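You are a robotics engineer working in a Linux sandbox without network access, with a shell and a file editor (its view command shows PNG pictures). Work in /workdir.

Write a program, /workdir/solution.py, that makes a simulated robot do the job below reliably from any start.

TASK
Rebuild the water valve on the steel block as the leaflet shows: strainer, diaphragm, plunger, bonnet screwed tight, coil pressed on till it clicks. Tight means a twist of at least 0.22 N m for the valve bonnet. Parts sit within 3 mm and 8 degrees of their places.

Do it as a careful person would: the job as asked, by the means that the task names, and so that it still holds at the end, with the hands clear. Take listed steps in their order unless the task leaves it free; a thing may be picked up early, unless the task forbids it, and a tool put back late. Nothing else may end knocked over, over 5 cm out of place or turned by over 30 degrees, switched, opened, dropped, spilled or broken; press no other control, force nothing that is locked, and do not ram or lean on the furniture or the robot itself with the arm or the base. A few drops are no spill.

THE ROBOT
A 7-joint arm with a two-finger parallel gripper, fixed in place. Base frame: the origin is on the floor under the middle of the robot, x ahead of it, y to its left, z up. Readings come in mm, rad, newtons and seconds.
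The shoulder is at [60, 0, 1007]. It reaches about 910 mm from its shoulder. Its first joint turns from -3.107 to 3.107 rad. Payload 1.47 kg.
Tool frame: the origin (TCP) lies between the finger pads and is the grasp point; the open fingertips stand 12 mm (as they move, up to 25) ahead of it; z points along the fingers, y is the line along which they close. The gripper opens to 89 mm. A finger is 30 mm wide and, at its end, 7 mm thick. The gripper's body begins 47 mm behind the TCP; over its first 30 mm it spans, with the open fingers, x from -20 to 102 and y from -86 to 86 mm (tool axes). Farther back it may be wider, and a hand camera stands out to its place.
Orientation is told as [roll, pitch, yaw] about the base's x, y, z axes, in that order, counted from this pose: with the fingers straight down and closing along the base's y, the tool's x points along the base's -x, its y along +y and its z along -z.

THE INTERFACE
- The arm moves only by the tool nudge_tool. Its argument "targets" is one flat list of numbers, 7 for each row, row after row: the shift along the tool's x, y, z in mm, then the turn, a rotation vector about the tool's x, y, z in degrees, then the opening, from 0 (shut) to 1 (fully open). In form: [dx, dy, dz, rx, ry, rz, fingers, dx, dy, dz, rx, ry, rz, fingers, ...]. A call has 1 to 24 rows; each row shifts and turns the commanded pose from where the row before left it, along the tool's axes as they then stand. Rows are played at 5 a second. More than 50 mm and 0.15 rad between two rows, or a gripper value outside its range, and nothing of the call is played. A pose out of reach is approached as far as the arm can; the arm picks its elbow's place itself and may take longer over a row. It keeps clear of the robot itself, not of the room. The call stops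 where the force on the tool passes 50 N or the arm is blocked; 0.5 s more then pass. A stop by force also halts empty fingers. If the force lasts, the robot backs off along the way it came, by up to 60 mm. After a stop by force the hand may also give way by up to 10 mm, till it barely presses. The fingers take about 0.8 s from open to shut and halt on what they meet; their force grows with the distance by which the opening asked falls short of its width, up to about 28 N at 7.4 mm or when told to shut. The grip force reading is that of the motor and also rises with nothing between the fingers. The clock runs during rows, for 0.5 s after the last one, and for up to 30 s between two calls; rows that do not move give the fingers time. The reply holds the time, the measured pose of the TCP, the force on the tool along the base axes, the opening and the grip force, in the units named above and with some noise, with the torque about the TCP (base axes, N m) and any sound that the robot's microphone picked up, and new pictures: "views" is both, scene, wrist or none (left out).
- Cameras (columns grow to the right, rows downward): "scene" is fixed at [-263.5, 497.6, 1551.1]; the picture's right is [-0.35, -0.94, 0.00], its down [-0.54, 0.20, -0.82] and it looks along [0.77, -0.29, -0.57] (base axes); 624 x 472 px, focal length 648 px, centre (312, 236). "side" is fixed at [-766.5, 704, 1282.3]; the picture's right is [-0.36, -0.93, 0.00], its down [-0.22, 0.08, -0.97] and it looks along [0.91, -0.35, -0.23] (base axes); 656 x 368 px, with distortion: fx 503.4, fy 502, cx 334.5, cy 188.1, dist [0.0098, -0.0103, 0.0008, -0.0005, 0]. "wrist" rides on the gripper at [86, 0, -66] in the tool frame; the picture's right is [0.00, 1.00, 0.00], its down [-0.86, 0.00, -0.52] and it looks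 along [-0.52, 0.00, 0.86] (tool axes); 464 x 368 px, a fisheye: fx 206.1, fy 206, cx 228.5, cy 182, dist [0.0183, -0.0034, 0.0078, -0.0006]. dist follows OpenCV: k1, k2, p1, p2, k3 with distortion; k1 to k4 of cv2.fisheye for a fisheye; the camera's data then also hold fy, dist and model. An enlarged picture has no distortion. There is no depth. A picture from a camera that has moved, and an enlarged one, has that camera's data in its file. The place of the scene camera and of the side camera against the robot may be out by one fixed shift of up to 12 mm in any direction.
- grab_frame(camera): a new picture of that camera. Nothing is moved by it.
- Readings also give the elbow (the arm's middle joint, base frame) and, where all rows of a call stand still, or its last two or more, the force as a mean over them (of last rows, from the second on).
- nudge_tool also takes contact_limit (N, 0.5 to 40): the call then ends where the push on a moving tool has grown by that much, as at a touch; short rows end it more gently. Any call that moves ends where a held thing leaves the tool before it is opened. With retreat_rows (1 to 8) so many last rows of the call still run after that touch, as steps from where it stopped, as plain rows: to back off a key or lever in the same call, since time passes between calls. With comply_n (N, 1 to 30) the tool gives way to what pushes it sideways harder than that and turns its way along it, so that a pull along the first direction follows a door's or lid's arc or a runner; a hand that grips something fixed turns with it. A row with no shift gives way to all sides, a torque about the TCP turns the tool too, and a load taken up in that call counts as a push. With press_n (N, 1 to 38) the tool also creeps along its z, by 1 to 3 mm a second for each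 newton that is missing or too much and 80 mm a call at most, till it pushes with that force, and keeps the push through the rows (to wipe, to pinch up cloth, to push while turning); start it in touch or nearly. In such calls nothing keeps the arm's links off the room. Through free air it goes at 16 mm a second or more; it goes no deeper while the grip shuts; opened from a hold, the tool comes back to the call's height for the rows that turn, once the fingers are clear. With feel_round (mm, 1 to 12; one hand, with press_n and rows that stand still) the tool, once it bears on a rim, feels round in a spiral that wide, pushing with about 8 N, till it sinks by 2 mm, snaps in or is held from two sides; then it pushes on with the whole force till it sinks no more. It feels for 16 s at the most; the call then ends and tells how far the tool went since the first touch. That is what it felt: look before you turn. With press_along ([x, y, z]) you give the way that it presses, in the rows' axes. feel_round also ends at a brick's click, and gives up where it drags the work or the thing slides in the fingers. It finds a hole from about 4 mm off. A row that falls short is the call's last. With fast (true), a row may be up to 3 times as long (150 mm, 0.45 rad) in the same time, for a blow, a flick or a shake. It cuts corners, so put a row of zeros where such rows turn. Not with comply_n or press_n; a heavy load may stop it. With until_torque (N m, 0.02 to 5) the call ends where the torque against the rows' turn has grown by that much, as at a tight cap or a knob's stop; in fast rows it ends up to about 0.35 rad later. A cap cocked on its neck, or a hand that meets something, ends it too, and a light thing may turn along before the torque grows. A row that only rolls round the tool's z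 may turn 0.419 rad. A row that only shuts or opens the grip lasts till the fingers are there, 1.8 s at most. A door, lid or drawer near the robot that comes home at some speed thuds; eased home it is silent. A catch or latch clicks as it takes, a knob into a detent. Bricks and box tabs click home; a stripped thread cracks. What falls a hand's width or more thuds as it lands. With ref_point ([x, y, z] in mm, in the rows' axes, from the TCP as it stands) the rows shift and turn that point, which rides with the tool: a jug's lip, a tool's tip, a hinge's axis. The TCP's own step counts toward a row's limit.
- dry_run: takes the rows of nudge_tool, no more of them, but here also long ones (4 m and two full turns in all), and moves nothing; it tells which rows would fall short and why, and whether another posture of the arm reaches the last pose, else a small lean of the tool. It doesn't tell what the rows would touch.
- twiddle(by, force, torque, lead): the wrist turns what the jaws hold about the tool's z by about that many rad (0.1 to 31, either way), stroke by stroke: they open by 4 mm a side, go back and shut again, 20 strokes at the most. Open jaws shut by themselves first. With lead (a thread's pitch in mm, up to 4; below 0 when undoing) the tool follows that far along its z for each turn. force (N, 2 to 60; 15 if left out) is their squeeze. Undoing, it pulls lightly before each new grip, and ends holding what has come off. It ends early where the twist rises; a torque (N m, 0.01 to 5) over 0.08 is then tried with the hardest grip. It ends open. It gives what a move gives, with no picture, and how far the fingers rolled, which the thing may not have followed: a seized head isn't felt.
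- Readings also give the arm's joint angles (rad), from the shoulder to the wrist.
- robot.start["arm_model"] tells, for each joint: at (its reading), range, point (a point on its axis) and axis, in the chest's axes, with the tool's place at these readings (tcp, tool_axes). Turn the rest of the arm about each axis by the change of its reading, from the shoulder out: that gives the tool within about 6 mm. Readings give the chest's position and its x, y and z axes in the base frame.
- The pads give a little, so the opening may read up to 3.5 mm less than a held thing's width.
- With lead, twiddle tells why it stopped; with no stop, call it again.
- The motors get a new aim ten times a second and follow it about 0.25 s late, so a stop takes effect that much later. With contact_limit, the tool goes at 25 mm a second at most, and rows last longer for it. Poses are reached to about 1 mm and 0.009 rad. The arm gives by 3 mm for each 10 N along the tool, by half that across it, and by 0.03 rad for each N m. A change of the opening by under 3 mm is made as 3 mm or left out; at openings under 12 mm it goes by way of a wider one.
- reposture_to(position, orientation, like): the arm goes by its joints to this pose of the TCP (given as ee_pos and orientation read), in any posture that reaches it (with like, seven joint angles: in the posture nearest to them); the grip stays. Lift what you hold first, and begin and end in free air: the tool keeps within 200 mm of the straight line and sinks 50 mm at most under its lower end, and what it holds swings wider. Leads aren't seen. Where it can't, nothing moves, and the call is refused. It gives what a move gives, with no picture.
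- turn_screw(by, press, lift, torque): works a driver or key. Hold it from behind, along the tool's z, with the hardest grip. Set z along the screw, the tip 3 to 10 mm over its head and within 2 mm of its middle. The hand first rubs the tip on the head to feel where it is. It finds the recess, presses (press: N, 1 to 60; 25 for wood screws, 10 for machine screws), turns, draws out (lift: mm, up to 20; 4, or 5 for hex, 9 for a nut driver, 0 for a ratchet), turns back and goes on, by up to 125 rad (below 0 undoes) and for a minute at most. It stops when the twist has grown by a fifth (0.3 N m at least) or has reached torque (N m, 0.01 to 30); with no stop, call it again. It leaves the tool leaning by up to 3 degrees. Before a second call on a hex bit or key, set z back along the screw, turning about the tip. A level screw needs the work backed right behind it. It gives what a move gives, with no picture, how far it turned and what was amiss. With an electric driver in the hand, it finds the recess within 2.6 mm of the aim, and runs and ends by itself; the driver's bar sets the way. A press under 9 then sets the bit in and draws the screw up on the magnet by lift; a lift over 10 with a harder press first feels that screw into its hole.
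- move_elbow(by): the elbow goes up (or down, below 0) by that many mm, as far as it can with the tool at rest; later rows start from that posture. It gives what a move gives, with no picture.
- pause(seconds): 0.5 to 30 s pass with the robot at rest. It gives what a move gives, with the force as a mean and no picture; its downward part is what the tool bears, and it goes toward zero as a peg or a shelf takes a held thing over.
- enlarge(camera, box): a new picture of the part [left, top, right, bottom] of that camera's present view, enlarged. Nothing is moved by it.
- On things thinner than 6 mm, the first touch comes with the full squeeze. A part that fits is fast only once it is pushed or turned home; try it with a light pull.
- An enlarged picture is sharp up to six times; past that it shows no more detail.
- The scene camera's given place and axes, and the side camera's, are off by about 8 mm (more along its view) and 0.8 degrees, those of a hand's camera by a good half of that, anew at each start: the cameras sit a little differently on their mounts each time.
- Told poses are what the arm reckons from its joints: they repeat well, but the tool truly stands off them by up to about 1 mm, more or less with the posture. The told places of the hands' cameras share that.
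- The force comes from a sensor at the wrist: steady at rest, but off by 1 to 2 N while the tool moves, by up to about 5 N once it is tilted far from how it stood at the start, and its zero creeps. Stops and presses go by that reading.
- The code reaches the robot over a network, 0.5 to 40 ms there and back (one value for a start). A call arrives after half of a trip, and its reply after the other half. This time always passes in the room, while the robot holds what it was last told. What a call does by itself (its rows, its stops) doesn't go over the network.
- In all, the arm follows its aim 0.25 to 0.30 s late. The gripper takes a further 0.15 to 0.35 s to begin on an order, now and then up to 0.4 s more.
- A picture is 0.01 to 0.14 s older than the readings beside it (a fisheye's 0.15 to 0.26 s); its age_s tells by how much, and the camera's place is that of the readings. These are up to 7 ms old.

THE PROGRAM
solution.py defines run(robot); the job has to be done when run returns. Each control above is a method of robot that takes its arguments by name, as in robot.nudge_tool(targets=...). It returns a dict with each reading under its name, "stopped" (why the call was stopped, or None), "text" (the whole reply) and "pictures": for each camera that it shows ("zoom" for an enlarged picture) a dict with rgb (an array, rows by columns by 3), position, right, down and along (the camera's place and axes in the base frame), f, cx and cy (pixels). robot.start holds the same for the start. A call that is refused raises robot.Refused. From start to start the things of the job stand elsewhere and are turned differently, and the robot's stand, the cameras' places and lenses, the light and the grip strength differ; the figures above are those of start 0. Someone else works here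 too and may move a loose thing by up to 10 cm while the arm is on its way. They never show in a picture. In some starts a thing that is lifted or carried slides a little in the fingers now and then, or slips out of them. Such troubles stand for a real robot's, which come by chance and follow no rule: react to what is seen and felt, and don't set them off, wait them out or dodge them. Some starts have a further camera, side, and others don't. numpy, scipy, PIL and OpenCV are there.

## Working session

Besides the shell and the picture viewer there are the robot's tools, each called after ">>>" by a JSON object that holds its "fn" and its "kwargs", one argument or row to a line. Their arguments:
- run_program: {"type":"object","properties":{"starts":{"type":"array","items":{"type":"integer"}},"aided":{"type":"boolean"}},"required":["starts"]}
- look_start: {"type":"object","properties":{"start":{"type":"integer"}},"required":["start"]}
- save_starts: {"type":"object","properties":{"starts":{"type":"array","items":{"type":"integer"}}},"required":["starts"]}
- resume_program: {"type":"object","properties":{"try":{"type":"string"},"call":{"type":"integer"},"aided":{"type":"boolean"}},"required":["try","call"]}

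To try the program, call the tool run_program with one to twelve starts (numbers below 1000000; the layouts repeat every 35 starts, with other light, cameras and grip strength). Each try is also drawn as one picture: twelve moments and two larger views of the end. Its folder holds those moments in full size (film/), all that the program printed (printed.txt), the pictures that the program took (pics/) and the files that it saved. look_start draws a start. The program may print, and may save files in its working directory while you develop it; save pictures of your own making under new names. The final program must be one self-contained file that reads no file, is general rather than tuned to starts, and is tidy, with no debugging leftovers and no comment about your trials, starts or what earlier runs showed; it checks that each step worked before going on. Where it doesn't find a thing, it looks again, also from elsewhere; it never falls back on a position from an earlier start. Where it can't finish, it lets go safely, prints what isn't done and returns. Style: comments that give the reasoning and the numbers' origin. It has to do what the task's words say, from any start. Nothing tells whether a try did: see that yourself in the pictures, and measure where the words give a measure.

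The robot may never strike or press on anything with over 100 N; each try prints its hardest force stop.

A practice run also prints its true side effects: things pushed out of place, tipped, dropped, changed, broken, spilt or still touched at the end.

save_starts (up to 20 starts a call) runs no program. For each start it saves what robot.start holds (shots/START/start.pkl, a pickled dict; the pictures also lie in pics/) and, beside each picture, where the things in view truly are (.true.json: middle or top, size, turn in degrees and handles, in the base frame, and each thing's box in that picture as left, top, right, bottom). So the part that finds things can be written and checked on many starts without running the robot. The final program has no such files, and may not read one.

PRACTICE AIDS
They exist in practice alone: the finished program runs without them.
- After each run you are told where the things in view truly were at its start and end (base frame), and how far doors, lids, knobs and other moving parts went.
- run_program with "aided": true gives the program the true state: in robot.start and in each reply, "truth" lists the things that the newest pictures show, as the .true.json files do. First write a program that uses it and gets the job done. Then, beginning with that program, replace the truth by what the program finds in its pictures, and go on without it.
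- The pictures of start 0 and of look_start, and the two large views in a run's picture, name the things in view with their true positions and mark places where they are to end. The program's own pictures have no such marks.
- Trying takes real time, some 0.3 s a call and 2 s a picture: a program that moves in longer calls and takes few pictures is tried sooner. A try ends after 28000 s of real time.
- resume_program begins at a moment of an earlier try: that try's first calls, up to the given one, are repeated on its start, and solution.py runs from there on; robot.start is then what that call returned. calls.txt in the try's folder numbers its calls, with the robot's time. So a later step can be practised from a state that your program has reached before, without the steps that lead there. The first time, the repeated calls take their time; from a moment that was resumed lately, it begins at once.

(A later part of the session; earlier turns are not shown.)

```bash
cd /workdir && cat src/5_*.py
```

```text
# ---------------------------------------------------------------- the bench

OVERVIEW = 335.0  # TCP over the table at which the fingertips clear a standing A3 leaflet
SURE = 0.55  # share of its edges that must show for a thing to count as found: chance gives up to a third
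SEEN = 0.42  # the share for a thing that is partly hidden, or whose shiny walls drown its edges


def asides(lean):
    """The ways in which a hand may lean: away from the robot, or 1 rad to either side of that."""
    return (0, 1, -1) if lean else (0,)


class Bench:
    """What stands where, how it is found, and how the hand gets about without touching it."""

    def __init__(self, robot):
        self.robot, self.arm = robot, Arm(robot)
        self.body, self.board, self.parts = valve_body(), parts_board(), valve_parts()
        self.table = self.leaflet = self.clutter = self.lost_at = None
        self.fitted, self.valve_lost = [], False  # the parts that sit in the valve; whether it has gone
        # The part in the fingers, and its pose in the tool's frame: now, and when it was gripped or last slid.
        self.held = self.in_hand = self.as_gripped = self.held_width = self.taken_from = None

    # Getting about

    def things(self, *but):
        everything = [self.body, self.board, self.leaflet, *self.parts]
        return [thing for thing in everything if thing and thing.pose is not None and thing not in but]

    def screens(self, *but):
        """The things that may hide another's edges, and whose places are known well enough to say where."""
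        return self.things(self.board, self.leaflet, *but)

    def distance(self, points, *but):
        """From each point to the nearest thing; what is held does not count."""
        gaps = [points[..., 2] - self.table] + [thing.distance(points) for thing in self.things(self.held, *but)]
        if self.clutter is not None:
            gaps.append(self.clutter.query(points, distance_upper_bound=150)[0] - 25)
        return np.min(gaps, axis=0)

    def clearance(self, poses, opening, *but, load=np.zeros((0, 3))):
        """The hand's least distance from everything at each pose, with a load given in the tool's frame."""
        skin = np.vstack([hand_skin(opening), load])
        return self.distance(np.array([carry(pose, skin) for pose in poses]), *but).min(1)

    def links_clear(self, skeleton):
        return self.distance(skeleton).min() > LINK_RADIUS

    def reachable(self, pose, planned=False):
        """Whether the arm can hold a pose, whichever way the wrist rolls there.

        By the time a planned pose is needed the elbow will have moved, so it must leave some to spare.
        """
        further = shift(*5 * planned * unit(pose[:3, 3] - self.arm.joints.shoulder))
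        solved = self.arm.joints.solve(self.arm.angles, further @ pose)
        if solved is None or not self.links_clear(solved[1]):
            return False
        return self.arm.joints.allowed(np.r_[solved[0][:6], wrap(solved[0][6])], 0.4 * planned)

    def drawn_in(self, pose):
        """The pose, brought nearer to the robot as far as it must be to be reached."""
        inward = unit((self.arm.joints.shoulder - pose[:3, 3]) * (1, 1, 0))
        for mm in range(0, 200, 15):
            if self.arm.joints.solve(self.arm.angles, shift(*inward * mm) @ pose):
                return shift(*inward * (mm + 10 * (mm > 0))) @ pose
        return pose

    def passable(self, poses):
        angles, joints = self.arm.angles, self.arm.joints
        free = False  # the arm may start close to a joint's end, but must not go back there
        for pose in poses:
            solved = joints.solve(angles, pose)
            if solved is None or not self.links_clear(solved[1]) or free and not joints.allowed(solved[0]):
                return False
            angles, free = solved[0], joints.allowed(solved[0])
        return free

    def load(self):
        return carry(self.in_hand, self.held.skin) if self.held else np.zeros((0, 3))

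    def headroom(self, pose):
        """How far the hand and its load are above the tallest of the things that may be pushed into their way."""
        tops = [self.table + part.height + BOARD_FLOOR for part in self.parts if part is not self.held]
        tops += [carry(part.pose, part.skin)[:, 2].max() for part in self.fitted]
        return carry(pose, np.vstack([hand_skin(self.arm.width), self.load()]))[:, 2].min() - max(tops)

    def route(self, goal, opening):
        """The legs of the lowest clear way to the goal (up, across, down), or None. Low, as a part may drop."""
        start, load = self.arm.aim, self.load()
        here, there = self.clearance([start, goal], opening, load=load)
        if there < 2 or not self.reachable(goal):
            return None
        margin, rooms = min(15, here - 1, there - 1), (self.headroom(start), self.headroom(goal))
        levels = [5, 20, max(*rooms, 35), 70, 130, OVERVIEW - 95]
        if norm((goal - start)[:2, 3]) < 20 and norm(rotvec(inv(start) @ goal)) < 0.4:
            levels.insert(0, min(rooms))  # a small correction needs no climb
        for level in levels:
            raised = [self.drawn_in(shift(z=level - room) @ pose) if level > room + 0.5 else pose
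                      for pose, room in zip((start, goal), rooms)]
            stops = [start, *raised, goal]
            for long_way in False, True:
                legs = [between(stops[i], stops[i + 1], long_way=long_way and i == 1) for i in range(3)]
                fine = [between(stops[i], stops[i + 1], 12, 0.1, long_way and i == 1) for i in range(3)]
                if self.passable(sum(legs, [])):
                    if self.clearance(sum(fine, []), opening, load=load).min() > margin:
                        return legs
                    break
        return None

    def travel(self, goal):
        """Goes to the goal. Returns False, unmoved, if there is no clear way."""
        arm, legs = self.arm, self.route(goal, self.arm.width)
        if legs is None:
            return False
        for leg in legs:
            step = inv(arm.aim) @ leg[-1]
            # Going down among things, it feels its way. A big turn would upset the force's reading.
            if self.headroom(leg[-1]) < min(30, self.headroom(arm.aim) - 1) and norm(rotvec(step)) < 0.4:
                if arm.feel(*leg, force=8, step=5):
                    raise Upset("the hand met something on its way down")
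                arm.move(leg[-1:])
            elif norm(step[:3, 3]) > 0.1 or norm(rotvec(step)) > 0.001:
                arm.move(leg)
        if self.headroom(goal) > 0 and not self.held:
            arm.raise_elbow()
        return True

    def viewpoint(self, point, distance, roll, lean=0.0, aside=0.0):
        """A tool pose that shows the point clear of the fingers.

        roll is about the last joint's angle. The tool leans so as to point away from the robot,
        which gains reach, or aside of that way.
        """
        outward = heading(point - self.arm.joints.shoulder)
        tilt = carry(turn(z=outward + aside), np.array([0, -lean, 0]))
        pose = tool_pose((0, 0, 0), outward - np.pi - roll, tilt)
        # The picture is free from 20 degrees behind the tool's z to the fingers at 40: aim at the middle.
        seen = CAMERA_AT + distance * np.array([-np.sin(10 * DEG), 0, np.cos(10 * DEG)])
        return self.drawn_in(shift(*point - carry(pose, seen)) @ pose)

    def visit(self, viewpoints):
        """Goes to the first of the poses that has a clear way to it and, being only for a look, room to spare."""
        return any(self.clearance([pose], self.arm.width)[0] > 15 and self.travel(pose) for pose in viewpoints)

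    def go_look(self, point, distance, roll, lean=0.0):
        """Returns False, unmoved, if there is no clear way to such a viewpoint."""
        return self.visit(self.viewpoint(point, distance, roll, lean, aside) for aside in asides(lean))

    def rolls(self):
        """Rolls of the wrist to look with: the present one first, then ever more different ones."""
        now = np.clip(self.arm.angles[6], -2.5, 2.5)
        return [now] + sorted(np.linspace(-2.4, 2.4, 5), key=lambda roll: abs(abs(roll - now) - 1.8))

    # Finding the board, the block and the leaflet

    def locate_board(self):
        """From the start's pictures, else from a sweep of the hand round the robot."""
        arm, pictures = self.arm, self.robot.start["pictures"]
        views = [View(pictures[name]) for name in ("wrist", "scene", "side") if name in pictures]
        shoulder = arm.joints.shoulder
        first = heading(arm.tool[:3, 3] - shoulder)
        height = max(arm.tool[2, 3], shoulder[2]) + 90
        for swing in 0, 0.5, 1.0, 0.4, -0.2, -0.7, -1.2, None:
            for view in views:
                self.board.pose = find_board(view)
                if self.board.pose is not None and norm(self.board.pose[:3, 3] - shoulder) < 1000:
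                    self.table = self.board.pose[2, 3]
                    return
            if swing is not None:
                arm.move(between(arm.aim, shift(z=height - arm.aim[2, 3]) @ arm.aim))
                place = np.r_[carry(turn(z=first + swing), np.array([420, 0, 0]))[:2] + shoulder[:2], height]
                roll = np.clip(arm.angles[6], -1.8, 1.8)
                arm.move(between(arm.aim, tool_pose(place, first + swing - np.pi - roll)))
                views = [arm.look(), View(self.robot.grab_frame(camera="scene")["pictures"]["scene"])]
        raise GiveUp("the parts board is nowhere to be seen")

    def overview(self, point):
        """Two stereo pairs, facing opposite ways, from high over the point."""
        arm, pairs = self.arm, []
        rise = self.table + OVERVIEW - arm.aim[2, 3]
        if rise > 0 and self.leaflet is None:
            arm.move(between(arm.aim, self.drawn_in(shift(z=rise) @ arm.aim)))
        for roll in sorted((-np.pi / 2, np.pi / 2), key=lambda r: abs(r - arm.angles[6])):
            pose = self.viewpoint(np.r_[point[:2], self.table], 400, roll)
            if self.travel(self.drawn_in(shift(z=self.table + OVERVIEW - pose[2, 3]) @ pose)):
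                first = arm.look()
                inward = unit((arm.joints.shoulder - arm.aim[:3, 3]) * (1, 1, 0))
                arm.move(between(arm.aim, shift(*35 * inward) @ arm.aim))
                pairs.append((first, arm.look()))
        return pairs

    def map_obstacles(self, pairs):
        """Whatever stands taller than the valve's own things is to be kept clear of."""
        points = np.vstack([np.zeros((0, 3))] + [stereo_points(*pair) for pair in pairs])
        points = points[(points[:, 2] > self.table + 20) & (points[:, 2] < self.table + OVERVIEW - 60)]
        for thing in self.body, self.board:
            if thing.pose is not None:
                aside = norm((points - thing.pose[:3, 3])[:, :2], axis=1)
                points = points[(thing.distance(points) > 25) & (aside > 90)]
        self.leaflet = leaning_sheet(points, self.table, self.board.pose[:3, 3])
        points = points[points[:, 2] > self.table + 75]
        if self.leaflet:
            points = points[self.leaflet.distance(points) > 15]
        if len(points):  # a lone point is a mismatch
            points = points[cKDTree(points).query_ball_point(points, 25, return_length=True) > 4]
        self.clutter = cKDTree(points) if len(points) else None

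    def lookouts(self, point):
        """Overviews from over the point, and then from further round it."""
        for offset in (0, 0), (0, 200), (150, 0), (0, -200), (-150, 0):
            yield self.overview(point[:2] + offset)

    def find_body(self, views):
        """Searches the table for the steel block and checks the best finds from above. Returns its pose or None."""
        stances, found = [turn(z=yaw) for yaw in circle(48)[:24]], []
        for view in views:
            cells = np.r_[view.eye[:2], self.table] + grid(490, 140)
            cells = cells[view.inside(view.project(cells), 20)]
            cells = cells[norm(cells - self.arm.joints.shoulder, axis=1) < 950]
            for _, guess in search(view, self.body, stances, cells, 70, 7)[:3]:
                for flip in 0, np.pi:  # the block alone looks the same both ways round
                    found.append(fit([view], self.body, guess @ turn(z=flip), [8, 8, 12, .01, .01, .08], 8))
        for guess, _ in sorted(found, key=lambda entry: -entry[1])[:4]:
            height = self.arm.tool[2, 3] + 66 - guess[2, 3]
            if self.go_look(guess[:3, 3], height, self.rolls()[0]):
                view = self.arm.zoom(guess[:3, 3], 130)
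                pose, share = max((self.refit_body(view, guess @ turn(z=flip)) for flip in (0, np.pi)),
                                  key=lambda entry: entry[1])
                if share > SURE:
                    return shift(*pose[:3, 3]) @ turn(z=heading(pose[:3, 0]))
        return None

    def refit_body(self, view, guess):
        """The body's pose in one view, from a guess that may be some 20 mm out."""
        stances = [pose_of((0, 0, dz), guess[:3, :3]) @ turn(z=yaw) for dz in (-12, 0, 12) for yaw in (-.04, 0, .04)]
        others = self.screens(self.body, *self.fitted)
        for _, guess in search(view, self.body, stances, [guess[:3, 3]], 27, 3, others):
            return fit([view], self.body, guess, [8, 8, 8, .012, .012, .05], 4, others)
        return guess, 0.0

    def calibrate(self):
        """Finds how the camera really sits on the hand: the block must be in one place from all sides.

        Rolling the wrist shows the camera's place across the tool, leaning it the place along it.
        """
        arm, body, matches = self.arm, self.body, []
        middle = carry(body.pose, np.array([-10, 0, 40]))
        side = np.sign(arm.angles[6]) or 1
        for roll, lean, distance in ((2.3, 0, 210), (1.5, 28, 170), (0.5, 0, 160), (-0.5, 28, 170),
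                                     (-1.4, 14, 200), (-2.3, 0, 165)):
            if self.go_look(middle, distance, side * roll, lean * DEG):
                view = arm.zoom(middle, 80)
                pose, share = self.refit_body(view, body.pose)
                if share < SEEN:
                    raise Upset("the valve is not where it was")
                matches.append(Match(view, body, pose, 1.5))
        if len(matches) < 4:
            raise Upset("there are too few clear views of the valve")

        def misses(values):
            return [match.misses(body.pose @ nudged(values[:6]), nudged(values[6:])) for match in matches]

        # The block lies flat on the table; the mount is good to some 8 mm and half a degree.
        doubt, values = np.array([20, 20, 20, 1e-4, 1e-4, .05, 8, 8, 8, .015, .015, .015]), np.zeros(12)
        for noise in 40, 10, 3, 2:
            values = adjust(lambda v: np.concatenate(misses(v)), doubt, values, noise)
        # The arm's own error leaves up to 1 mm between the views; twice that means that the block was moved.
        if any(np.percentile(np.abs(px), 75) > 2 * m.view.scale(middle) for px, m in zip(misses(values), matches)):
            raise Upset("the views of the valve do not agree")
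        body.pose = body.pose @ nudged(values[:6])
        arm.mend[:] = arm.mend @ nudged(values[6:])
        self.table = self.board.pose[2, 3] = body.pose[2, 3]

    def get_bearings(self):
        self.arm.set_opening(FULL_OPENING)
        self.arm.raise_elbow()
        if self.board.pose is None:
            self.locate_board()
        pairs, self.body.pose = [], None
        for fresh in self.lookouts(self.board.pose[:3, 3]):
            pairs += fresh
            for first, _ in fresh:  # seen from straight above, the board tells the table's height better
                pose = find_board(first)
                if pose is not None and norm(pose[:2, 3] - self.board.pose[:2, 3]) < 150:
                    self.board.pose, self.table = pose, pose[2, 3]
            self.map_obstacles(pairs)
            self.body.pose = self.find_body([first for first, _ in fresh])
            if self.body.pose is not None:
                self.calibrate()
                return self.map_obstacles(pairs)
        raise GiveUp("the valve on its steel block is nowhere to be seen")
```

```bash
cd /workdir && cat src/6_*.py
```

```text
# ---------------------------------------------------------------- finding the parts

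SEAT_DOUBT = [2, 2, 2, .06, .06, .1]  # how far a part that was put in may be off its seat, along and round x, y, z


def level_frame(pose):
    """The frame of a lying part: z along its axis, y level, x downward."""
    y = unit(np.cross(UP, pose[:3, 2]))
    return pose_of(pose[:3, 3], np.c_[np.cross(y, pose[:3, 2]), y, pose[:3, 2]])


def is_lying(pose):
    return abs(pose[2, 2]) < 0.8


class Finder(Bench):
    """Finds and measures the parts: loose, in the fingers, and in the valve."""

    def loose(self):
        return [part for part in self.parts if part not in self.fitted and part is not self.held]

    def ground(self, point):
        """The height of what lies under a point: the board's floor, the valve's foot, the block or the table."""
        for thing, slab in (self.board, 0), (self.body, 1), (self.body, 0):
            box, (x, y, _) = thing.solids[slab], carry(inv(thing.pose), point)
            if box.low[0] < x < box.high[0] and box.low[1] < y < box.high[1]:
                return self.table + box.high[2]
        return self.table

    def fit_resting(self, view, part, guess, reach):
        """Fits a part that keeps its stance and its height: that fixes its distance from one camera."""
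        others = self.screens(part, self.body)
        if is_lying(guess):
            return fit([view], part, guess, [.5, 3, 3, .15, .04, .3], reach, others, level_frame(guess))
        return fit([view], part, guess, [3, 3, .3, .015, .015, .1], reach, others)

    def turn_key(self, view, part, pose, others):
        """The pose turned about the part's axis to where its tab or terminal, faint as it is, shows best."""
        turned = [pose @ spin for spin in part.spins(2)]
        return max(turned, key=lambda guess: evidence(view, part.key, guess, others, miss=0.5))

    def close_up(self, part, pose):
        return self.arm.zoom(part.middle(pose), part.size + 16)

    def measure(self, part, guess, view=None):
        """A close look at a loose part within 8 mm of the guess. Returns its pose and share."""
        view, middle = view or self.close_up(part, guess), part.middle(guess)
        others = self.screens(part, self.body)
        yaws = (-.2, -.1, 0, .1, .2) if is_lying(guess) else (0,)
        stances = [turn(z=yaw) @ shift(*-middle) @ guess @ spin for yaw in yaws for spin in part.spins(20)]
        tries = [self.fit_resting(view, part, pose, 1.5)
                 for _, pose in [(0, guess)] + search(view, part, stances, [middle], 8, 1, others)]
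        pose, share = max(tries, key=lambda entry: entry[1])
        if part.repeat:
            tries = [self.fit_resting(view, part, self.turn_key(view, part, way, others), 1.0)
                     for way in part.ways_up(pose)]
            pose, share = max(tries, key=lambda entry: evidence(view, part, entry[0], others, miss=1))
        if share < SURE:  # a part that fell may be propped on something
            propped, better = fit([view], part, pose, [2, 2, 2, .15, .15, .15], 2.5, others, shift(*middle))
            pose, share = (propped, better) if better > SURE + 0.05 else (pose, share)
        return pose, share

    def check_stance(self, part, views, poses):
        """Height and lean were taken for granted in each view's pose. Two views together tell them."""
        middle = crossing([view.eye for view in views], [part.middle(pose) for pose in poses])
        guess = shift(*middle - part.middle(poses[-1])) @ poses[-1]
        others = self.screens(part, self.body)
        pose, share = fit(views, part, guess, [2, 2, 2, .1, .1, .1], 1.5, others, shift(*middle))
        # The two views are good to about 0.7 mm and 1.5 degrees; it takes three times that to count.
        rise, lean = part.middle(pose)[2] - part.middle(poses[-1])[2], norm(pose[:3, 2] - poses[-1][:3, 2])
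        if share > SEEN and (abs(rise) > 2.1 or lean > 4.5 * DEG):
            part.pose = pose
            raise Upset(f"the {part.name} does not rest as it seemed to")

    def cells_for(self, part, view, centre):
        """The squares of ground, 35 mm wide, on which the view may show the part."""
        cells = np.r_[centre[:2], self.table] + grid(175, 35)
        cells = cells[view.inside(view.project(cells)) & (norm(cells - self.arm.joints.shoulder, axis=1) < 900)]
        if part.colour:
            side = int(45 * view.scale(centre))
            amount = cv2.boxFilter(view.colour(part.colour).astype(np.float32), -1, (side, side))
            u, v = np.clip(view.project(cells + 15 * UP), 0, view.size - 1).astype(int).T
            cells = cells[amount[v, u] > 0.005]
        return [np.r_[cell[:2], height] for cell in cells
                for height in {self.ground(cell + corner) for corner in grid(35, 35)}]

    def leads(self, part, tip, view, cells, wide):
        """Where a view may show the part in one stance, each as (worth, pose)."""
        others, wood = self.screens(part), wide.colour("wood")
        step = 2.5 if part.size < 25 else 3.5
        for score, pose in search(view, part, part.stances(tip), cells, 17.5, step, others)[:12]:
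            skin = carry(pose, part.skin)
            grounded = abs(skin[:, 2].min() - self.ground(part.middle(pose))) < 2
            u, v = np.clip(wide.project(skin), 0, wide.size - 1).astype(int).T
            wooden = wood[v, u].mean() > 0.6  # the board's empty socket has rings like the plunger's
            if grounded and not wooden and all(other.distance(skin).min() > -3 for other in others):
                pose, share = self.fit_resting(view, part, pose, 2.5)
                yield score + share - part.doubt_at(pose), pose

    def hunt(self, part, wide, centre, tiled=False):
        """Searches a wide view for a part in every stance, and checks the best leads close up.

        Tiled, it searches up to nine enlarged pieces of that view, which is slower but shows three times as much.
        """
        cells = np.reshape(self.cells_for(part, wide, centre), (-1, 3))
        tiles = np.round((cells - centre)[:, :2] / 140) * tiled
        groups = [cells[(tiles == tile).all(1)] for tile in np.unique(tiles, axis=0)]
        views = [self.arm.zoom(group.mean(0), 70 + part.size) if tiled else wide for group in groups]
        best, most = None, SEEN
        for tip in (0, *part.tips):
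            leads = [lead for view, group in zip(views, groups) for lead in self.leads(part, tip, view, group, wide)]
            checked = []
            for worth, pose in sorted(leads, key=lambda entry: -entry[0]):
                if worth > 0.6 and len(checked) < 3 and all(norm(pose[:3, 3] - place) > 6 for place in checked):
                    checked.append(pose[:3, 3])
                    pose, share = self.measure(part, pose)
                    if share - part.doubt_at(pose) > most:
                        best, most = pose, share - part.doubt_at(pose)
                    if most > 0.65:  # no chance match of edges is that good
                        return best
        return best

    def review(self, view, centre):
        """Checks every loose part that is in plain view, and hunts for the missing ones."""
        for part in self.loose():
            if part.pose is not None and view.inside(view.project(part.middle()), 20):
                shown = view.traced(part, part.pose, self.screens(part))[0]
                if len(shown) > 0.6 * len(part.outline(part.pose, view.eye)):
                    pose, share = self.fit_resting(view, part, part.pose, 1.5)
                    if share < SURE:
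                        pose, share = self.measure(part, part.pose)
                    part.pose = pose if share > SEEN else None
        # The plunger's rings would match the bigger parts too, so those are ruled out first.
        for part in sorted(self.loose(), key=lambda part: (not part.colour, -part.size)):
            if part.pose is None:
                part.pose = self.hunt(part, view, centre)

    def track_board(self, view):
        """The outline gives its place, the socket which way round it lies. If that is hidden, as it was."""
        def worth(pose):
            share = fit([view], self.board, pose, [3, 3, .1, 0, 0, 0], 3, self.screens())[1]
            return share + 0.1 * pose[:3, 0] @ self.board.pose[:3, 0]

        board = find_board(view, self.table)
        if board is not None:
            self.board.pose = max(board, board @ turn(z=np.pi), key=worth)

    def survey(self, part):
        """Looks from more and more places till the part is found."""
        board, body = self.board.pose[:3, 3], self.body.pose[:3, 3]
        last = board if part.pose is None and self.lost_at is None else self.lost_at
        last = np.r_[(part.middle() if part.pose is not None else last)[:2], self.table]
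        first = board if norm(last - board) < 130 else last
        wider = [(board + body) / 2 + carry(turn(z=angle), np.array([240, 0, 0])) for angle in circle(6)]
        for count, centre in enumerate([first, first, board, body, (board + body) / 2, *wider]):
            if any(self.go_look(centre, 280, roll) for roll in self.rolls()[count % 2:]):
                view = self.arm.zoom(centre, 185)
                self.track_board(view)
                self.review(view, centre)
                if part.pose is None:
                    part.pose = self.hunt(part, view, centre, tiled=True)
            if part.pose is not None and (count or all(other.pose is not None for other in self.loose())):
                return
        raise Upset(f"the {part.name} is nowhere to be seen")

    def track_body(self, radius=80):
        """Measures the valve afresh in this posture of the arm, whose own small errors then cancel."""
        view, others = self.arm.zoom(self.body.pose[:3, 3] + 30 * UP, radius), self.screens(self.body)
        pose, share = fit([view], self.body, self.body.pose, [1.5, 1.5, .3, 0, 0, .01], 2.5, others)
        if share < SURE:
            moved, better = self.refit_body(view, self.body.pose)
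            if better > share + 0.1:
                # Sliding it along the line of sight onto the table takes out what one view cannot tell.
                ray = moved[:3, 3] - view.eye
                moved = shift(*ray * (self.table - moved[2, 3]) / ray[2]) @ moved
                pose, share = fit([view], self.body, moved, [1.5, 1.5, .3, .005, .005, .01], 2.5, others)
        if share < SEEN:
            self.valve_lost = True
            raise Upset("the valve is not where it was")
        self.move_body(pose)

    def refind_body(self):
        for fresh in self.lookouts(self.body.pose[:3, 3]):
            pose = self.find_body([first for first, _ in fresh])
            if pose is not None:
                self.valve_lost = False
                self.move_body(pose)
                return self.track_body(130)
        raise GiveUp("the valve on its steel block is nowhere to be seen")

    def move_body(self, pose):
        """The block stays flat on the table, and what is fitted goes with it."""
        pose = shift(*pose[:2, 3], self.table) @ turn(z=heading(pose[:3, 0]))
        for part in self.fitted:
            part.pose = pose @ inv(self.body.pose) @ part.pose
        self.body.pose = pose

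    def holding(self):
        """Whether the grip is still the one that was taken; a soft part creeps by a few tenths."""
        return not self.arm.dropped and abs(self.arm.width - self.held_width) < 2

    def see_in_hand(self):
        """Measures how the held part sits between the pads.

        One camera tells little along its line of sight. So the part is taken to be as it was gripped,
        unless its picture has clearly changed as it would by sliding down the pads and swinging about y.
        """
        arm, part = self.arm, self.held
        guess = arm.tool @ self.as_gripped
        view = self.close_up(part, guess)
        across = unit(np.cross(arm.tool[:3, 1], -UP))
        down = np.cross(across, arm.tool[:3, 1])
        pads = pose_of(carry(arm.tool, (fingertip(arm.width) - 8) * UP), np.c_[across, arm.tool[:3, 1], down])
        others, spin = self.screens(part, self.body), 0.05 if part.repeat > np.pi else 0.01
        pose, share = fit([view], part, guess, [.6, 1, .3, .008, .012, spin], 1.5, others, pads)
        plane = np.array([0.15 * across, down, pads[:3, 1]])  # 2 mm up to 18 mm down, and 1.5 mm across
        for swings, doubt in ([0], .012), (range(-28, 29, 4), .05):  # the simpler change first
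            stances = [turn(*pads[:3, 1] * swing * DEG) @ shift(*-pads[:3, 3]) @ guess for swing in swings]
            for _, slid in search(view, part, stances, [pads[:3, 3] + 8 * down], 10.5, 1, others, plane):
                slid, better = fit([view], part, slid, [.4, 1, 2, .008, doubt, spin], 1.5, others, pads)
                change = view.project(carry(slid, part.skin)) - view.project(carry(pose, part.skin))
                if better > share + 0.08 and norm(change, axis=1).mean() > view.scale(pads[:3, 3]):
                    pose, share, self.as_gripped = slid, better, inv(arm.tool) @ slid
        if share < 0.3 or not self.holding():
            raise Upset(f"the {part.name} is not as it was in the fingers")
        part.pose, self.in_hand = pose, inv(arm.tool) @ pose

    def fit_seated(self, views, part, home):
        """The pose and share of a part that is at home, or up to 8 mm above it, or turned, or upside down."""
        others = self.screens(part)
        tries = [fit(views, part, shift(z=rise) @ home, SEAT_DOUBT, 2.5, others) for rise in (0, 3, 7)]
        pose, share = max(tries, key=lambda entry: entry[1])
        if part.repeat:
            # It was the right way up when it was taken, so the other way must fit clearly better to count.
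            for way, lead in zip(part.ways_up(pose), (0, 0.08)):
                turned, better = fit(views, part, self.turn_key(views[0], part, way, others), SEAT_DOUBT, 2.5, others)
                pose, share = (turned, better) if better > share + lead else (pose, share)
        return pose, share

    def seated(self, part, seat, turn_limit):
        """Whether the part is at this pose in the body's frame, judged from two sides.

        If it is found near there, its pose is kept either way.
        """
        arm, views = self.arm, []
        part.pose = self.body.pose @ seat
        middle = part.middle()
        # One view from above and a slanting one. It takes some 28 degrees between them to tell the height.
        for distance, lean in (170, 0), (150, 30 * DEG):
            poses = [self.viewpoint(middle, distance, roll, lean, aside)
                     for roll, aside in product(self.rolls(), asides(lean))]
            for view in views:
                poses.sort(key=lambda pose: max(unit(carry(pose, CAMERA_AT) - middle) @ unit(view.eye - middle),
                                                np.cos(28 * DEG)))
            if not self.visit(poses):
                raise Upset(f"there is no clear view of the {part.name}")
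            before = self.body.pose
            self.track_body(95)
            for view in views:  # the earlier view keeps its place against the valve
                view.told = self.body.pose @ inv(before) @ view.told
            views.append(arm.zoom(part.middle(self.body.pose @ seat), part.size + 12))
        home = self.body.pose @ seat
        pose, share = self.fit_seated(views, part, home)
        part.pose, self.lost_at = pose if share > SEEN else None, home[:3, 3]
        off = inv(home) @ pose
        x, y, z = part.middle(off) - part.middle(np.eye(4))
        turned = part.repeat and abs(wrap(heading(off[:3, 0]), part.repeat)) > turn_limit
        # Two thirds of the task's 3 mm and 8 degrees; the rest is left for the error of measuring.
        return share > SEEN and np.hypot(x, y) < 2 and -3 < z < 2 and tilt_of(off) < 5.3 * DEG and not turned
```

```bash
cd /workdir && cat src/7_*.py
```

```text
# ---------------------------------------------------------------- handling

LEANS = np.array([0, 9, -9, 16, -16, 24, -24]) * DEG  # of the hand against a part's axis, to gain reach
STEEPEST = 62 * DEG  # a hand tilted further over the table would touch it with the box on its back
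HOVER = 7.0  # between a carried part and what it is to meet


def top_grip(part, spin, lean):
    """The tool's pose in the part's frame. Leaning lowers one end of the pads, so they hold higher up."""
    width, height, ahead = part.grip
    axes = turn(z=spin) @ pose_of((0, 0, 0), FINGERS_DOWN) @ turn(y=lean)
    return shift(z=height + 12 * np.tan(abs(lean))) @ axes @ shift(-ahead, 0, -fingertip(width))


def stand_off(part, in_hand):
    """How far the hand draws back from a grip to have the part 12 mm past its fingertips, in full view."""
    return fingertip(0) + 12 - carry(in_hand, part.skin)[:, 2].min()


def last_stretch(pose):
    """Poses along the last 30 mm of the way into a grip."""
    return [pose @ shift(z=-back) for back in (0, 15, 30)]


def tip_edges(opening):
    """Points on the two pads' ends, counted from the fingertips' middle."""
    return np.array([(x, side * (opening / 2 + y), 0) for x in (-15, -5, 5, 15) for side in (-1, 1) for y in (0, 7)])


def on_pads(points):
    """How far each point lies inside the pads' edges. The points are counted from the fingertips' middle."""
    return np.minimum(PAD_HALF - np.abs(points[:, 0]), -points[:, 2])


def square_hold(points):
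    """How the pads would meet these points: how far inside their edges, about which y, and how far apart.

    The first is 0 unless they touch at places that face each other within 14 degrees, well inside their friction.
    """
    points = points[on_pads(points) > -1]
    if len(points) < 8:
        return 0, 0, 0
    y = points[:, 1]
    left, right = points[y < y.min() + 0.4], points[y > y.max() - 0.4]
    facing = norm((left.mean(0) - right.mean(0))[::2]) < 0.25 * np.ptp(y) and np.ptp(y) > 3.5
    return facing * min(on_pads(left).max(), on_pads(right).max()), midway(y), np.ptp(y)


def stands(part):
    return tilt_of(part.pose) < 35 * DEG


def grip_spins(part):
    """The tab is held by its flats, the coil clear of its terminal, a round part any way."""
    if part.repeat == np.pi:
        return circle(2)
    if part.repeat:
        return np.array([-90, -70, -110, 90, 70, 110]) * DEG
    return circle(18)


class Hands(Finder):
    """Takes parts up and puts them down."""

    def approach(self, part, pose):
        """Goes to the stand-off of a grip, looking on the way. Returns the part's pose as seen from there."""
        arm, near, known = self.arm, self.standing_off(part, pose), [(other, other.pose) for other in self.loose()]
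        middle, views, poses = part.middle(), [], []
        # Things may have been moved meanwhile. So the first look is from high up, the camera over the part.
        for stop in near @ shift(-70, 0, -50), near:
            if not self.travel(stop):
                if stop is near:
                    raise Upset(f"there is no clear way to the {part.name}")
                continue
            views.append(self.close_up(part, part.pose))
            found, share = self.measure(part, part.pose, views[-1])
            poses.append(found)
            if share < SEEN - 0.07:
                part.mirages.append(middle)
                self.lost_at, part.pose = middle, None
                raise Upset(f"the {part.name} is not where it was")
            if stop is not near:
                self.review(arm.zoom(middle, 120), middle)
                for other, before in known:  # one that was not found again is at least kept clear of
                    other.pose = before if other.pose is None or other is part else other.pose
        if len(views) == 2:
            self.check_stance(part, views, poses)
        return poses[-1]

    def take(self, part, pose, width, opening):
        """Grips the part with the tool at this pose, corrected by a last look from just above."""
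        arm = self.arm
        arm.set_opening(opening)
        found = self.approach(part, pose)
        # The fingers follow the part's axis, and its turn about it only where they hold it by its key.
        change = wrap(heading(found[:3, 2]) - heading(part.pose[:3, 2])) if is_lying(found) else 0.0
        if part.repeat and not is_lying(found):
            change = wrap(heading(found[:3, 0]) - heading(part.pose[:3, 0]), part.repeat)
        pose = shift(*part.middle(found)[:2]) @ turn(z=change) @ shift(*-part.middle()[:2]) @ pose
        part.pose = found
        if abs(change) > 20 * DEG or self.clearance(last_stretch(pose), opening, part).min() < 0.3:
            raise Upset(f"the {part.name} or its neighbour has moved")
        above = pose @ shift(z=-0.8 * norm(pose[:3, 3] - arm.aim[:3, 3]))
        if arm.feel(arm.corrected(above), arm.corrected(pose), force=5, step=3):
            if norm(arm.tool[:3, 3] - pose[:3, 3]) > 2.5:
                raise Upset(f"the fingers met something beside the {part.name}")
            arm.move([shift(z=1) @ arm.aim])  # that was the ground, a little higher than it looked
        self.shut_on(part, width)
        in_hand = inv(arm.tool) @ found
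        # The pads have squared it up and centred it.
        axis, middle = in_hand[:3, 2], part.middle(in_hand)
        squaring = turn(*np.cross(axis, (0, -axis[1], 0)) * (abs(axis[1]) < 0.3))
        in_hand = shift(*middle) @ squaring @ shift(*-middle) @ in_hand
        points = carry(shift(z=-fingertip(width)) @ in_hand, part.skin)
        in_hand = shift(y=-midway(points[on_pads(points) > -2, 1])) @ in_hand
        if part.soft:  # it flattens along the tool's y, so its own y is taken to lie that way
            in_hand = in_hand @ turn(z=heading(in_hand[1, :2]) - np.pi / 2)
            part.squeeze = arm.width / width
        self.held, self.in_hand, self.as_gripped = part, in_hand, in_hand
        self.held_width, self.taken_from, arm.dropped = arm.width, part.middle(), False
        self.lift()

    def shut_on(self, part, width):
        """The full grip: in a lighter one, a part that touches a rim swings round unfelt."""
        self.arm.set_opening(0)
        # The pads' give hides up to 3.5 mm of the width. A coil caught by its terminal may roll on to its wall.
        least = 0.35 * width if part.soft else min(width, part.grip[0]) - 4.5
        if not max(least, EMPTY) < self.arm.width < width + 2:
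            raise Upset(f"the fingers did not get the {part.name}")

    def opening_for(self, part, pose, width):
        """Up to 9 mm of room a side, less where a neighbour is nearer than that."""
        way = last_stretch(pose)
        return max((width + 2 * room for room in (9, 6, 4)),
                   key=lambda opening: min(self.clearance(way, opening, part).min(), (opening - width) / 2 + 3))

    def standing_off(self, part, pose):
        return pose @ shift(z=-stand_off(part, inv(pose) @ part.pose))

    def lift(self):
        """Straight up till the held part is clear of the ground, or of the valve if it was in it."""
        arm, part = self.arm, self.held
        base = carry(arm.tool @ self.in_hand, part.skin)[:, 2].min()
        in_valve = norm((part.middle(arm.tool @ self.in_hand) - (self.body.pose @ part.seat)[:3, 3])[:2]) < 25
        rise = self.table + part.mouth + HOVER - base if in_valve else self.table + BOARD_RIM + 12 - base
        if rise > 0:
            arm.move(between(arm.aim, shift(z=rise) @ arm.aim, 8))

    def let_go(self, room=6.0):
        """Opens the fingers by so much a side and draws them back past the part."""
        arm, part = self.arm, self.held
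        part.pose, width = arm.tool @ self.in_hand, arm.width / part.squeeze
        self.held, part.squeeze = None, 1.0
        arm.set_opening(width + 2 * room + 1)
        arm.back_off(stand_off(part, self.in_hand))

    def let_go_by_feel(self):
        """For a hold that is not known: straight down on to whatever lies below."""
        arm, part = self.arm, self.held
        if arm.width > EMPTY:
            arm.feel(shift(z=self.table + 20 - arm.aim[2, 3]) @ arm.aim, force=4)
        self.held, self.lost_at, part.pose, part.squeeze = None, arm.tool[:3, 3], None, 1.0

    def placings(self, part, in_hand, planned=False):
        """The spins of the part at its seat for which the hand is in reach and clear, least roll first."""
        home, rise = self.body.pose @ part.seat, shift(z=part.mouth + HOVER - part.seat[2, 3])
        spins = np.arange(0, 2 * np.pi - 0.01, part.repeat or 20 * DEG)
        poses = [(spin, home @ turn(z=spin) @ inv(in_hand)) for spin in spins]
        for spin, pose in sorted(poses, key=lambda entry: norm(rotvec(inv(self.arm.aim) @ entry[1]))):
            gaps = self.clearance([pose, rise @ pose], part.grip[0] + 13, part)
            stops = rise @ pose, pose, pose @ shift(z=-min(stand_off(part, in_hand), 30))
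            if gaps[0] > 0.5 and gaps[1] > 5 and all(self.reachable(stop, planned) for stop in stops):
                yield spin

    def usable(self, part, grips, planned=False):
        """Those of the grips, each a (tool pose, width), that are clear and in reach."""
        for pose, width in grips:
            if self.clearance(last_stretch(pose), width + 8, part).min() > 0.8 and self.reachable(pose, planned):
                yield pose, width

    def grab(self, part, grips):
        """Takes the part by the first of the grips that the hand can get to. Returns whether there was one."""
        for pose, width in self.usable(part, grips):
            opening = self.opening_for(part, pose, width)
            if self.route(self.standing_off(part, pose), opening):
                self.take(part, pose, width, opening)
                return True
        return False

    def top_grips(self, part):
        """The grips of an upright part: the roomiest, least leaning and nearest first."""
        width, options = part.grip[0], []
        upright = shift(*part.pose[:3, 3]) @ turn(z=heading(part.pose[:3, 0]))
        upright = part.pose if tilt_of(part.pose) > 4 * DEG else upright
        for lean, (rank, spin) in product(LEANS, enumerate(grip_spins(part))):
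            pose = upright @ top_grip(part, spin, lean)
            gap = self.clearance(last_stretch(pose), width + 10, part).min()
            detour = 0.5 * rank if part.repeat else 0.3 * norm(rotvec(inv(self.arm.aim) @ pose))
            if gap > 1:
                options.append((min(gap, 8) - abs(lean) / DEG / 3 - detour, pose))
        return [(pose, width) for _, pose in sorted(options, key=lambda entry: -entry[0])]

    def fitting_grips(self, part):
        """The grips from above with which the part can also be brought into its seat."""
        for pose, width in self.top_grips(part):
            if self.reachable(pose) and any(True for _ in self.placings(part, inv(pose) @ part.pose, planned=True)):
                yield pose, width

    def side_grips(self, part):
        """The grips from which a toppled part can be set upright, or an upside-down one on its side.

        The fingers close across the axis, and lean over the part's top end: what they lean now,
        they need not tilt later. The camera is on that side, so that tilting takes it up, not down.
        """
        tip, ground = tilt_of(part.pose), self.ground(part.middle())
        bearings, goal = ([heading(part.pose[:3, 2])], 0) if is_lying(part.pose) else (circle(8), part.tips[0] * DEG)
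        skin, options = carry(part.pose, part.skin), []
        for (narrowest, low, high), bearing, lean in product(part.waists, bearings, np.arange(0, 45, 5) * DEG):
            left = max(0, tip - lean - STEEPEST)  # the lean with which it would be set down
            if left > goal + part.rights:
                continue
            waist = carry(part.pose, np.linspace(low, high, 20)[:, None] * UP)
            axes = turn(z=bearing) @ turn(y=lean) @ turn(z=np.pi) @ pose_of((0, 0, 0), FINGERS_DOWN)
            # A terminal that sticks out to the side is gripped too.
            across = (skin - waist[0])[(low <= part.skin[:, 2]) & (part.skin[:, 2] <= high)] @ axes[:3, 1]
            width = np.ptp(across)
            fingers = np.vstack([box.surface(3.0) for box in finger_boxes(width + 3)[::5]])
            upright = turn(z=bearing) @ turn(y=left - tip) @ turn(z=-bearing)
            base = carry(upright, skin)[:, 2].min()
            # It is better to let go of a part that is near its rest, sits low and is held by its round wall.
            drawback = abs(left - goal) / DEG / 3 + (carry(upright, part.middle())[2] - base + width - narrowest) / 2
            for along in range(-24, 25, 2):
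                pose = shift(*waist.mean(0)) @ axes @ shift(along, midway(across), 10 - fingertip(width))
                pose = pose @ shift(z=min(0, carry(pose, fingers)[:, 2].min() - ground - 1.5) / np.cos(lean))
                x, _, z = carry(inv(pose), waist).T
                held = np.mean((np.abs(x) < PAD_HALF - 1) & (z < fingertip(width) - 1.5)) * (high - low)
                spare = carry(upright @ pose, fingers)[:, 2].min() - base
                if held > 2.5 and spare > 1.5 and part.distance(carry(pose, fingers)).min() > 1:
                    options.append((min(held, 16) + min(spare, 4) - drawback, pose, width))
        return [(pose, width) for _, pose, width in sorted(options, key=lambda entry: -entry[0])]

    def any_grips(self, part):
        """Grips that are only good for moving a part: all in which the pads meet it squarely, the best first."""
        skin = carry(part.pose, np.vstack([solid.surface(1.5) for solid in part.solids]))
        spins = heading(part.pose[:3, 2]) + circle(4) if is_lying(part.pose) else heading(part.pose[:3, 0]) + circle(8)
        tilts = [(0, lean) for lean in (0, 12, -12, 24, -24, 40, -40)] + [(10, 0), (-10, 0)]
        reach, options = part.size // 4 * 4, []
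        for spin, tilt in product(spins, tilts):
            frame = tool_pose(part.middle(), spin) @ turn(*np.radians(tilt))
            points = carry(inv(frame), skin)
            for along, depth in product(np.arange(-reach - 8, reach + 9, 4), np.arange(-reach, reach, 2)):
                bite, centre, width = square_hold(points - (along, 0, depth))
                if bite > 2:
                    tips = frame @ shift(along, centre, depth)
                    gap = self.distance(carry(tips, tip_edges(width + 8)), part).min()
                    # Room counts as much as a firm hold; then come an upright hand, a central hold and a narrow one.
                    worth = min(bite, 6) + min(gap, 4) - np.abs(tilt) @ (0.4, 0.1) - abs(along) / 8 - width / 15
                    if gap > 0.8:
                        options.append((worth, tips @ shift(z=-fingertip(width)), width))
        for _, pose, width in sorted(options, key=lambda entry: -entry[0]):
            if part.distance(carry(pose, hand_skin(width + 4))).min() > 1:
                yield pose, width

    def fetch(self, part):
        """Ends with the part in the fingers, ready for its seat. It is stood up and given room as needed."""
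        for _ in range(5):
            if stands(part):
                if self.grab(part, self.fitting_grips(part)):
                    return
                self.make_room(part)
            elif self.grab(part, self.side_grips(part)):
                self.see_in_hand()
                self.put_down(self.upright_holds(), self.free_spots(self.taken_from))
            else:
                self.make_room(part)
            self.survey(part)
        raise Upset(f"the {part.name} does not come to stand where it can be taken")

    def make_room(self, part):
        """Moves a cramped part to an open place as it is, or else a neighbour that hems it in."""
        gaps = {other: norm(other.middle() - part.middle()) for other in self.loose() if other.pose is not None}
        for other in sorted(gaps, key=gaps.get):
            if gaps[other] < 90 and self.grab(other, self.any_grips(other)):
                self.see_in_hand()
                return self.put_down([pose_of((0, 0, 0), self.arm.aim[:3, :3])], self.free_spots())
        raise Upset(f"there is no room to take the {part.name}")

    def free_spots(self, first=None):
        """The most open places on the board, after the one given unless that is at the valve."""
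        spots = [first] if first is not None and self.body.distance(first) > 15 else []
        floor = grid(70, 10)
        floor = carry(self.board.pose, floor[np.abs(floor[:, 1]) < 40] + (BOARD_FLOOR + 10) * UP)
        room = [thing.distance(floor) for thing in self.things(self.held, self.board)]
        room = np.min(room + [self.board.solids[-1].distance(carry(inv(self.board.pose), floor))], axis=0)
        for spot in floor[np.argsort(-np.minimum(room, 45) + 0.1 * norm(floor - floor.mean(0), axis=1))]:
            if len(spots) < 8 and all(norm((spot - other)[:2]) > 25 for other in spots):
                spots.append(spot)
        return spots

    def upright_holds(self):
        """Attitudes of the hand that hold the part as upright as it can tilt, and then less so."""
        # The tilt that would right it. The other way, the camera allows 30 degrees only.
        slant = max(wrap(np.arctan2(self.in_hand[0, 2], -self.in_hand[2, 2]) - 1) + 1, -30 * DEG)
        limits = STEEPEST, STEEPEST - 5 * DEG, STEEPEST - 12 * DEG, 0
        return [pose_of((0, 0, 0), FINGERS_DOWN) @ turn(y=np.clip(slant, -most, most)) for most in limits]

    def settled(self, part, pose):
        """How the part comes to rest if it is let go at this pose on the ground."""
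        if tilt_of(pose) > 2 * part.rights:
            return pose
        middle, rocking = part.middle(pose), turn(*unit(np.cross(pose[:3, 2], UP)) * tilt_of(pose))
        return shift(*middle[:2], self.ground(middle)) @ part.resting(rocking @ pose)

    def handy(self, pose):
        """Whether the held part, let go with the tool at this pose, could be taken on towards its seat."""
        part = self.held
        part.pose = self.settled(part, pose @ self.in_hand)
        grips = self.fitting_grips(part) if stands(part) else self.side_grips(part)
        return any(self.usable(part, grips, planned=True))

    def set_downs(self, attitude, spots):
        """The tool poses that set the held part on the ground with room to let go: roomy and near ones first."""
        arm, part, options = self.arm, self.held, []
        opening = arm.width / part.squeeze + 13
        for (rank, spot), yaw in product(enumerate(spots), circle(12)):
            resting = shift(*spot[:2], self.ground(spot)) @ part.resting(turn(z=yaw) @ attitude @ self.in_hand)
            way = [resting @ inv(self.in_hand) @ shift(z=-back) for back in (0, 30, 60)]
            swept = np.vstack([carry(resting, part.skin)] + [carry(pose, hand_skin(opening)) for pose in way])
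            if self.distance(swept + 10 * UP).min() > 6 and self.clearance(way[:1], opening)[0] > 0.8:
                if all(self.reachable(pose) for pose in way[::2]):
                    room = min([25] + [other.distance(swept).min() for other in self.screens(part)])
                    options.append((norm(rotvec(inv(arm.aim) @ way[0])) + 0.3 * rank - room / 6, way[0]))
        return [pose for _, pose in sorted(options, key=lambda entry: entry[0])]

    def put_down(self, attitudes, spots):
        """Sets the held part down and lets go, with the first attitude that has room, turned any way."""
        arm, part = self.arm, self.held
        for attitude in attitudes:
            poses = self.set_downs(attitude, spots)
            for pose in chain(filter(self.handy, poses[:40]), poses):
                if self.travel(shift(z=20) @ pose):
                    arm.feel(*[arm.corrected(shift(z=z) @ pose) for z in (6, -4)], force=3, step=1.5)
                    self.let_go()
                    self.lost_at, part.pose = part.middle(), self.settled(part, part.pose)
                    return
        raise Upset(f"there is no room to put the {part.name} down")
```

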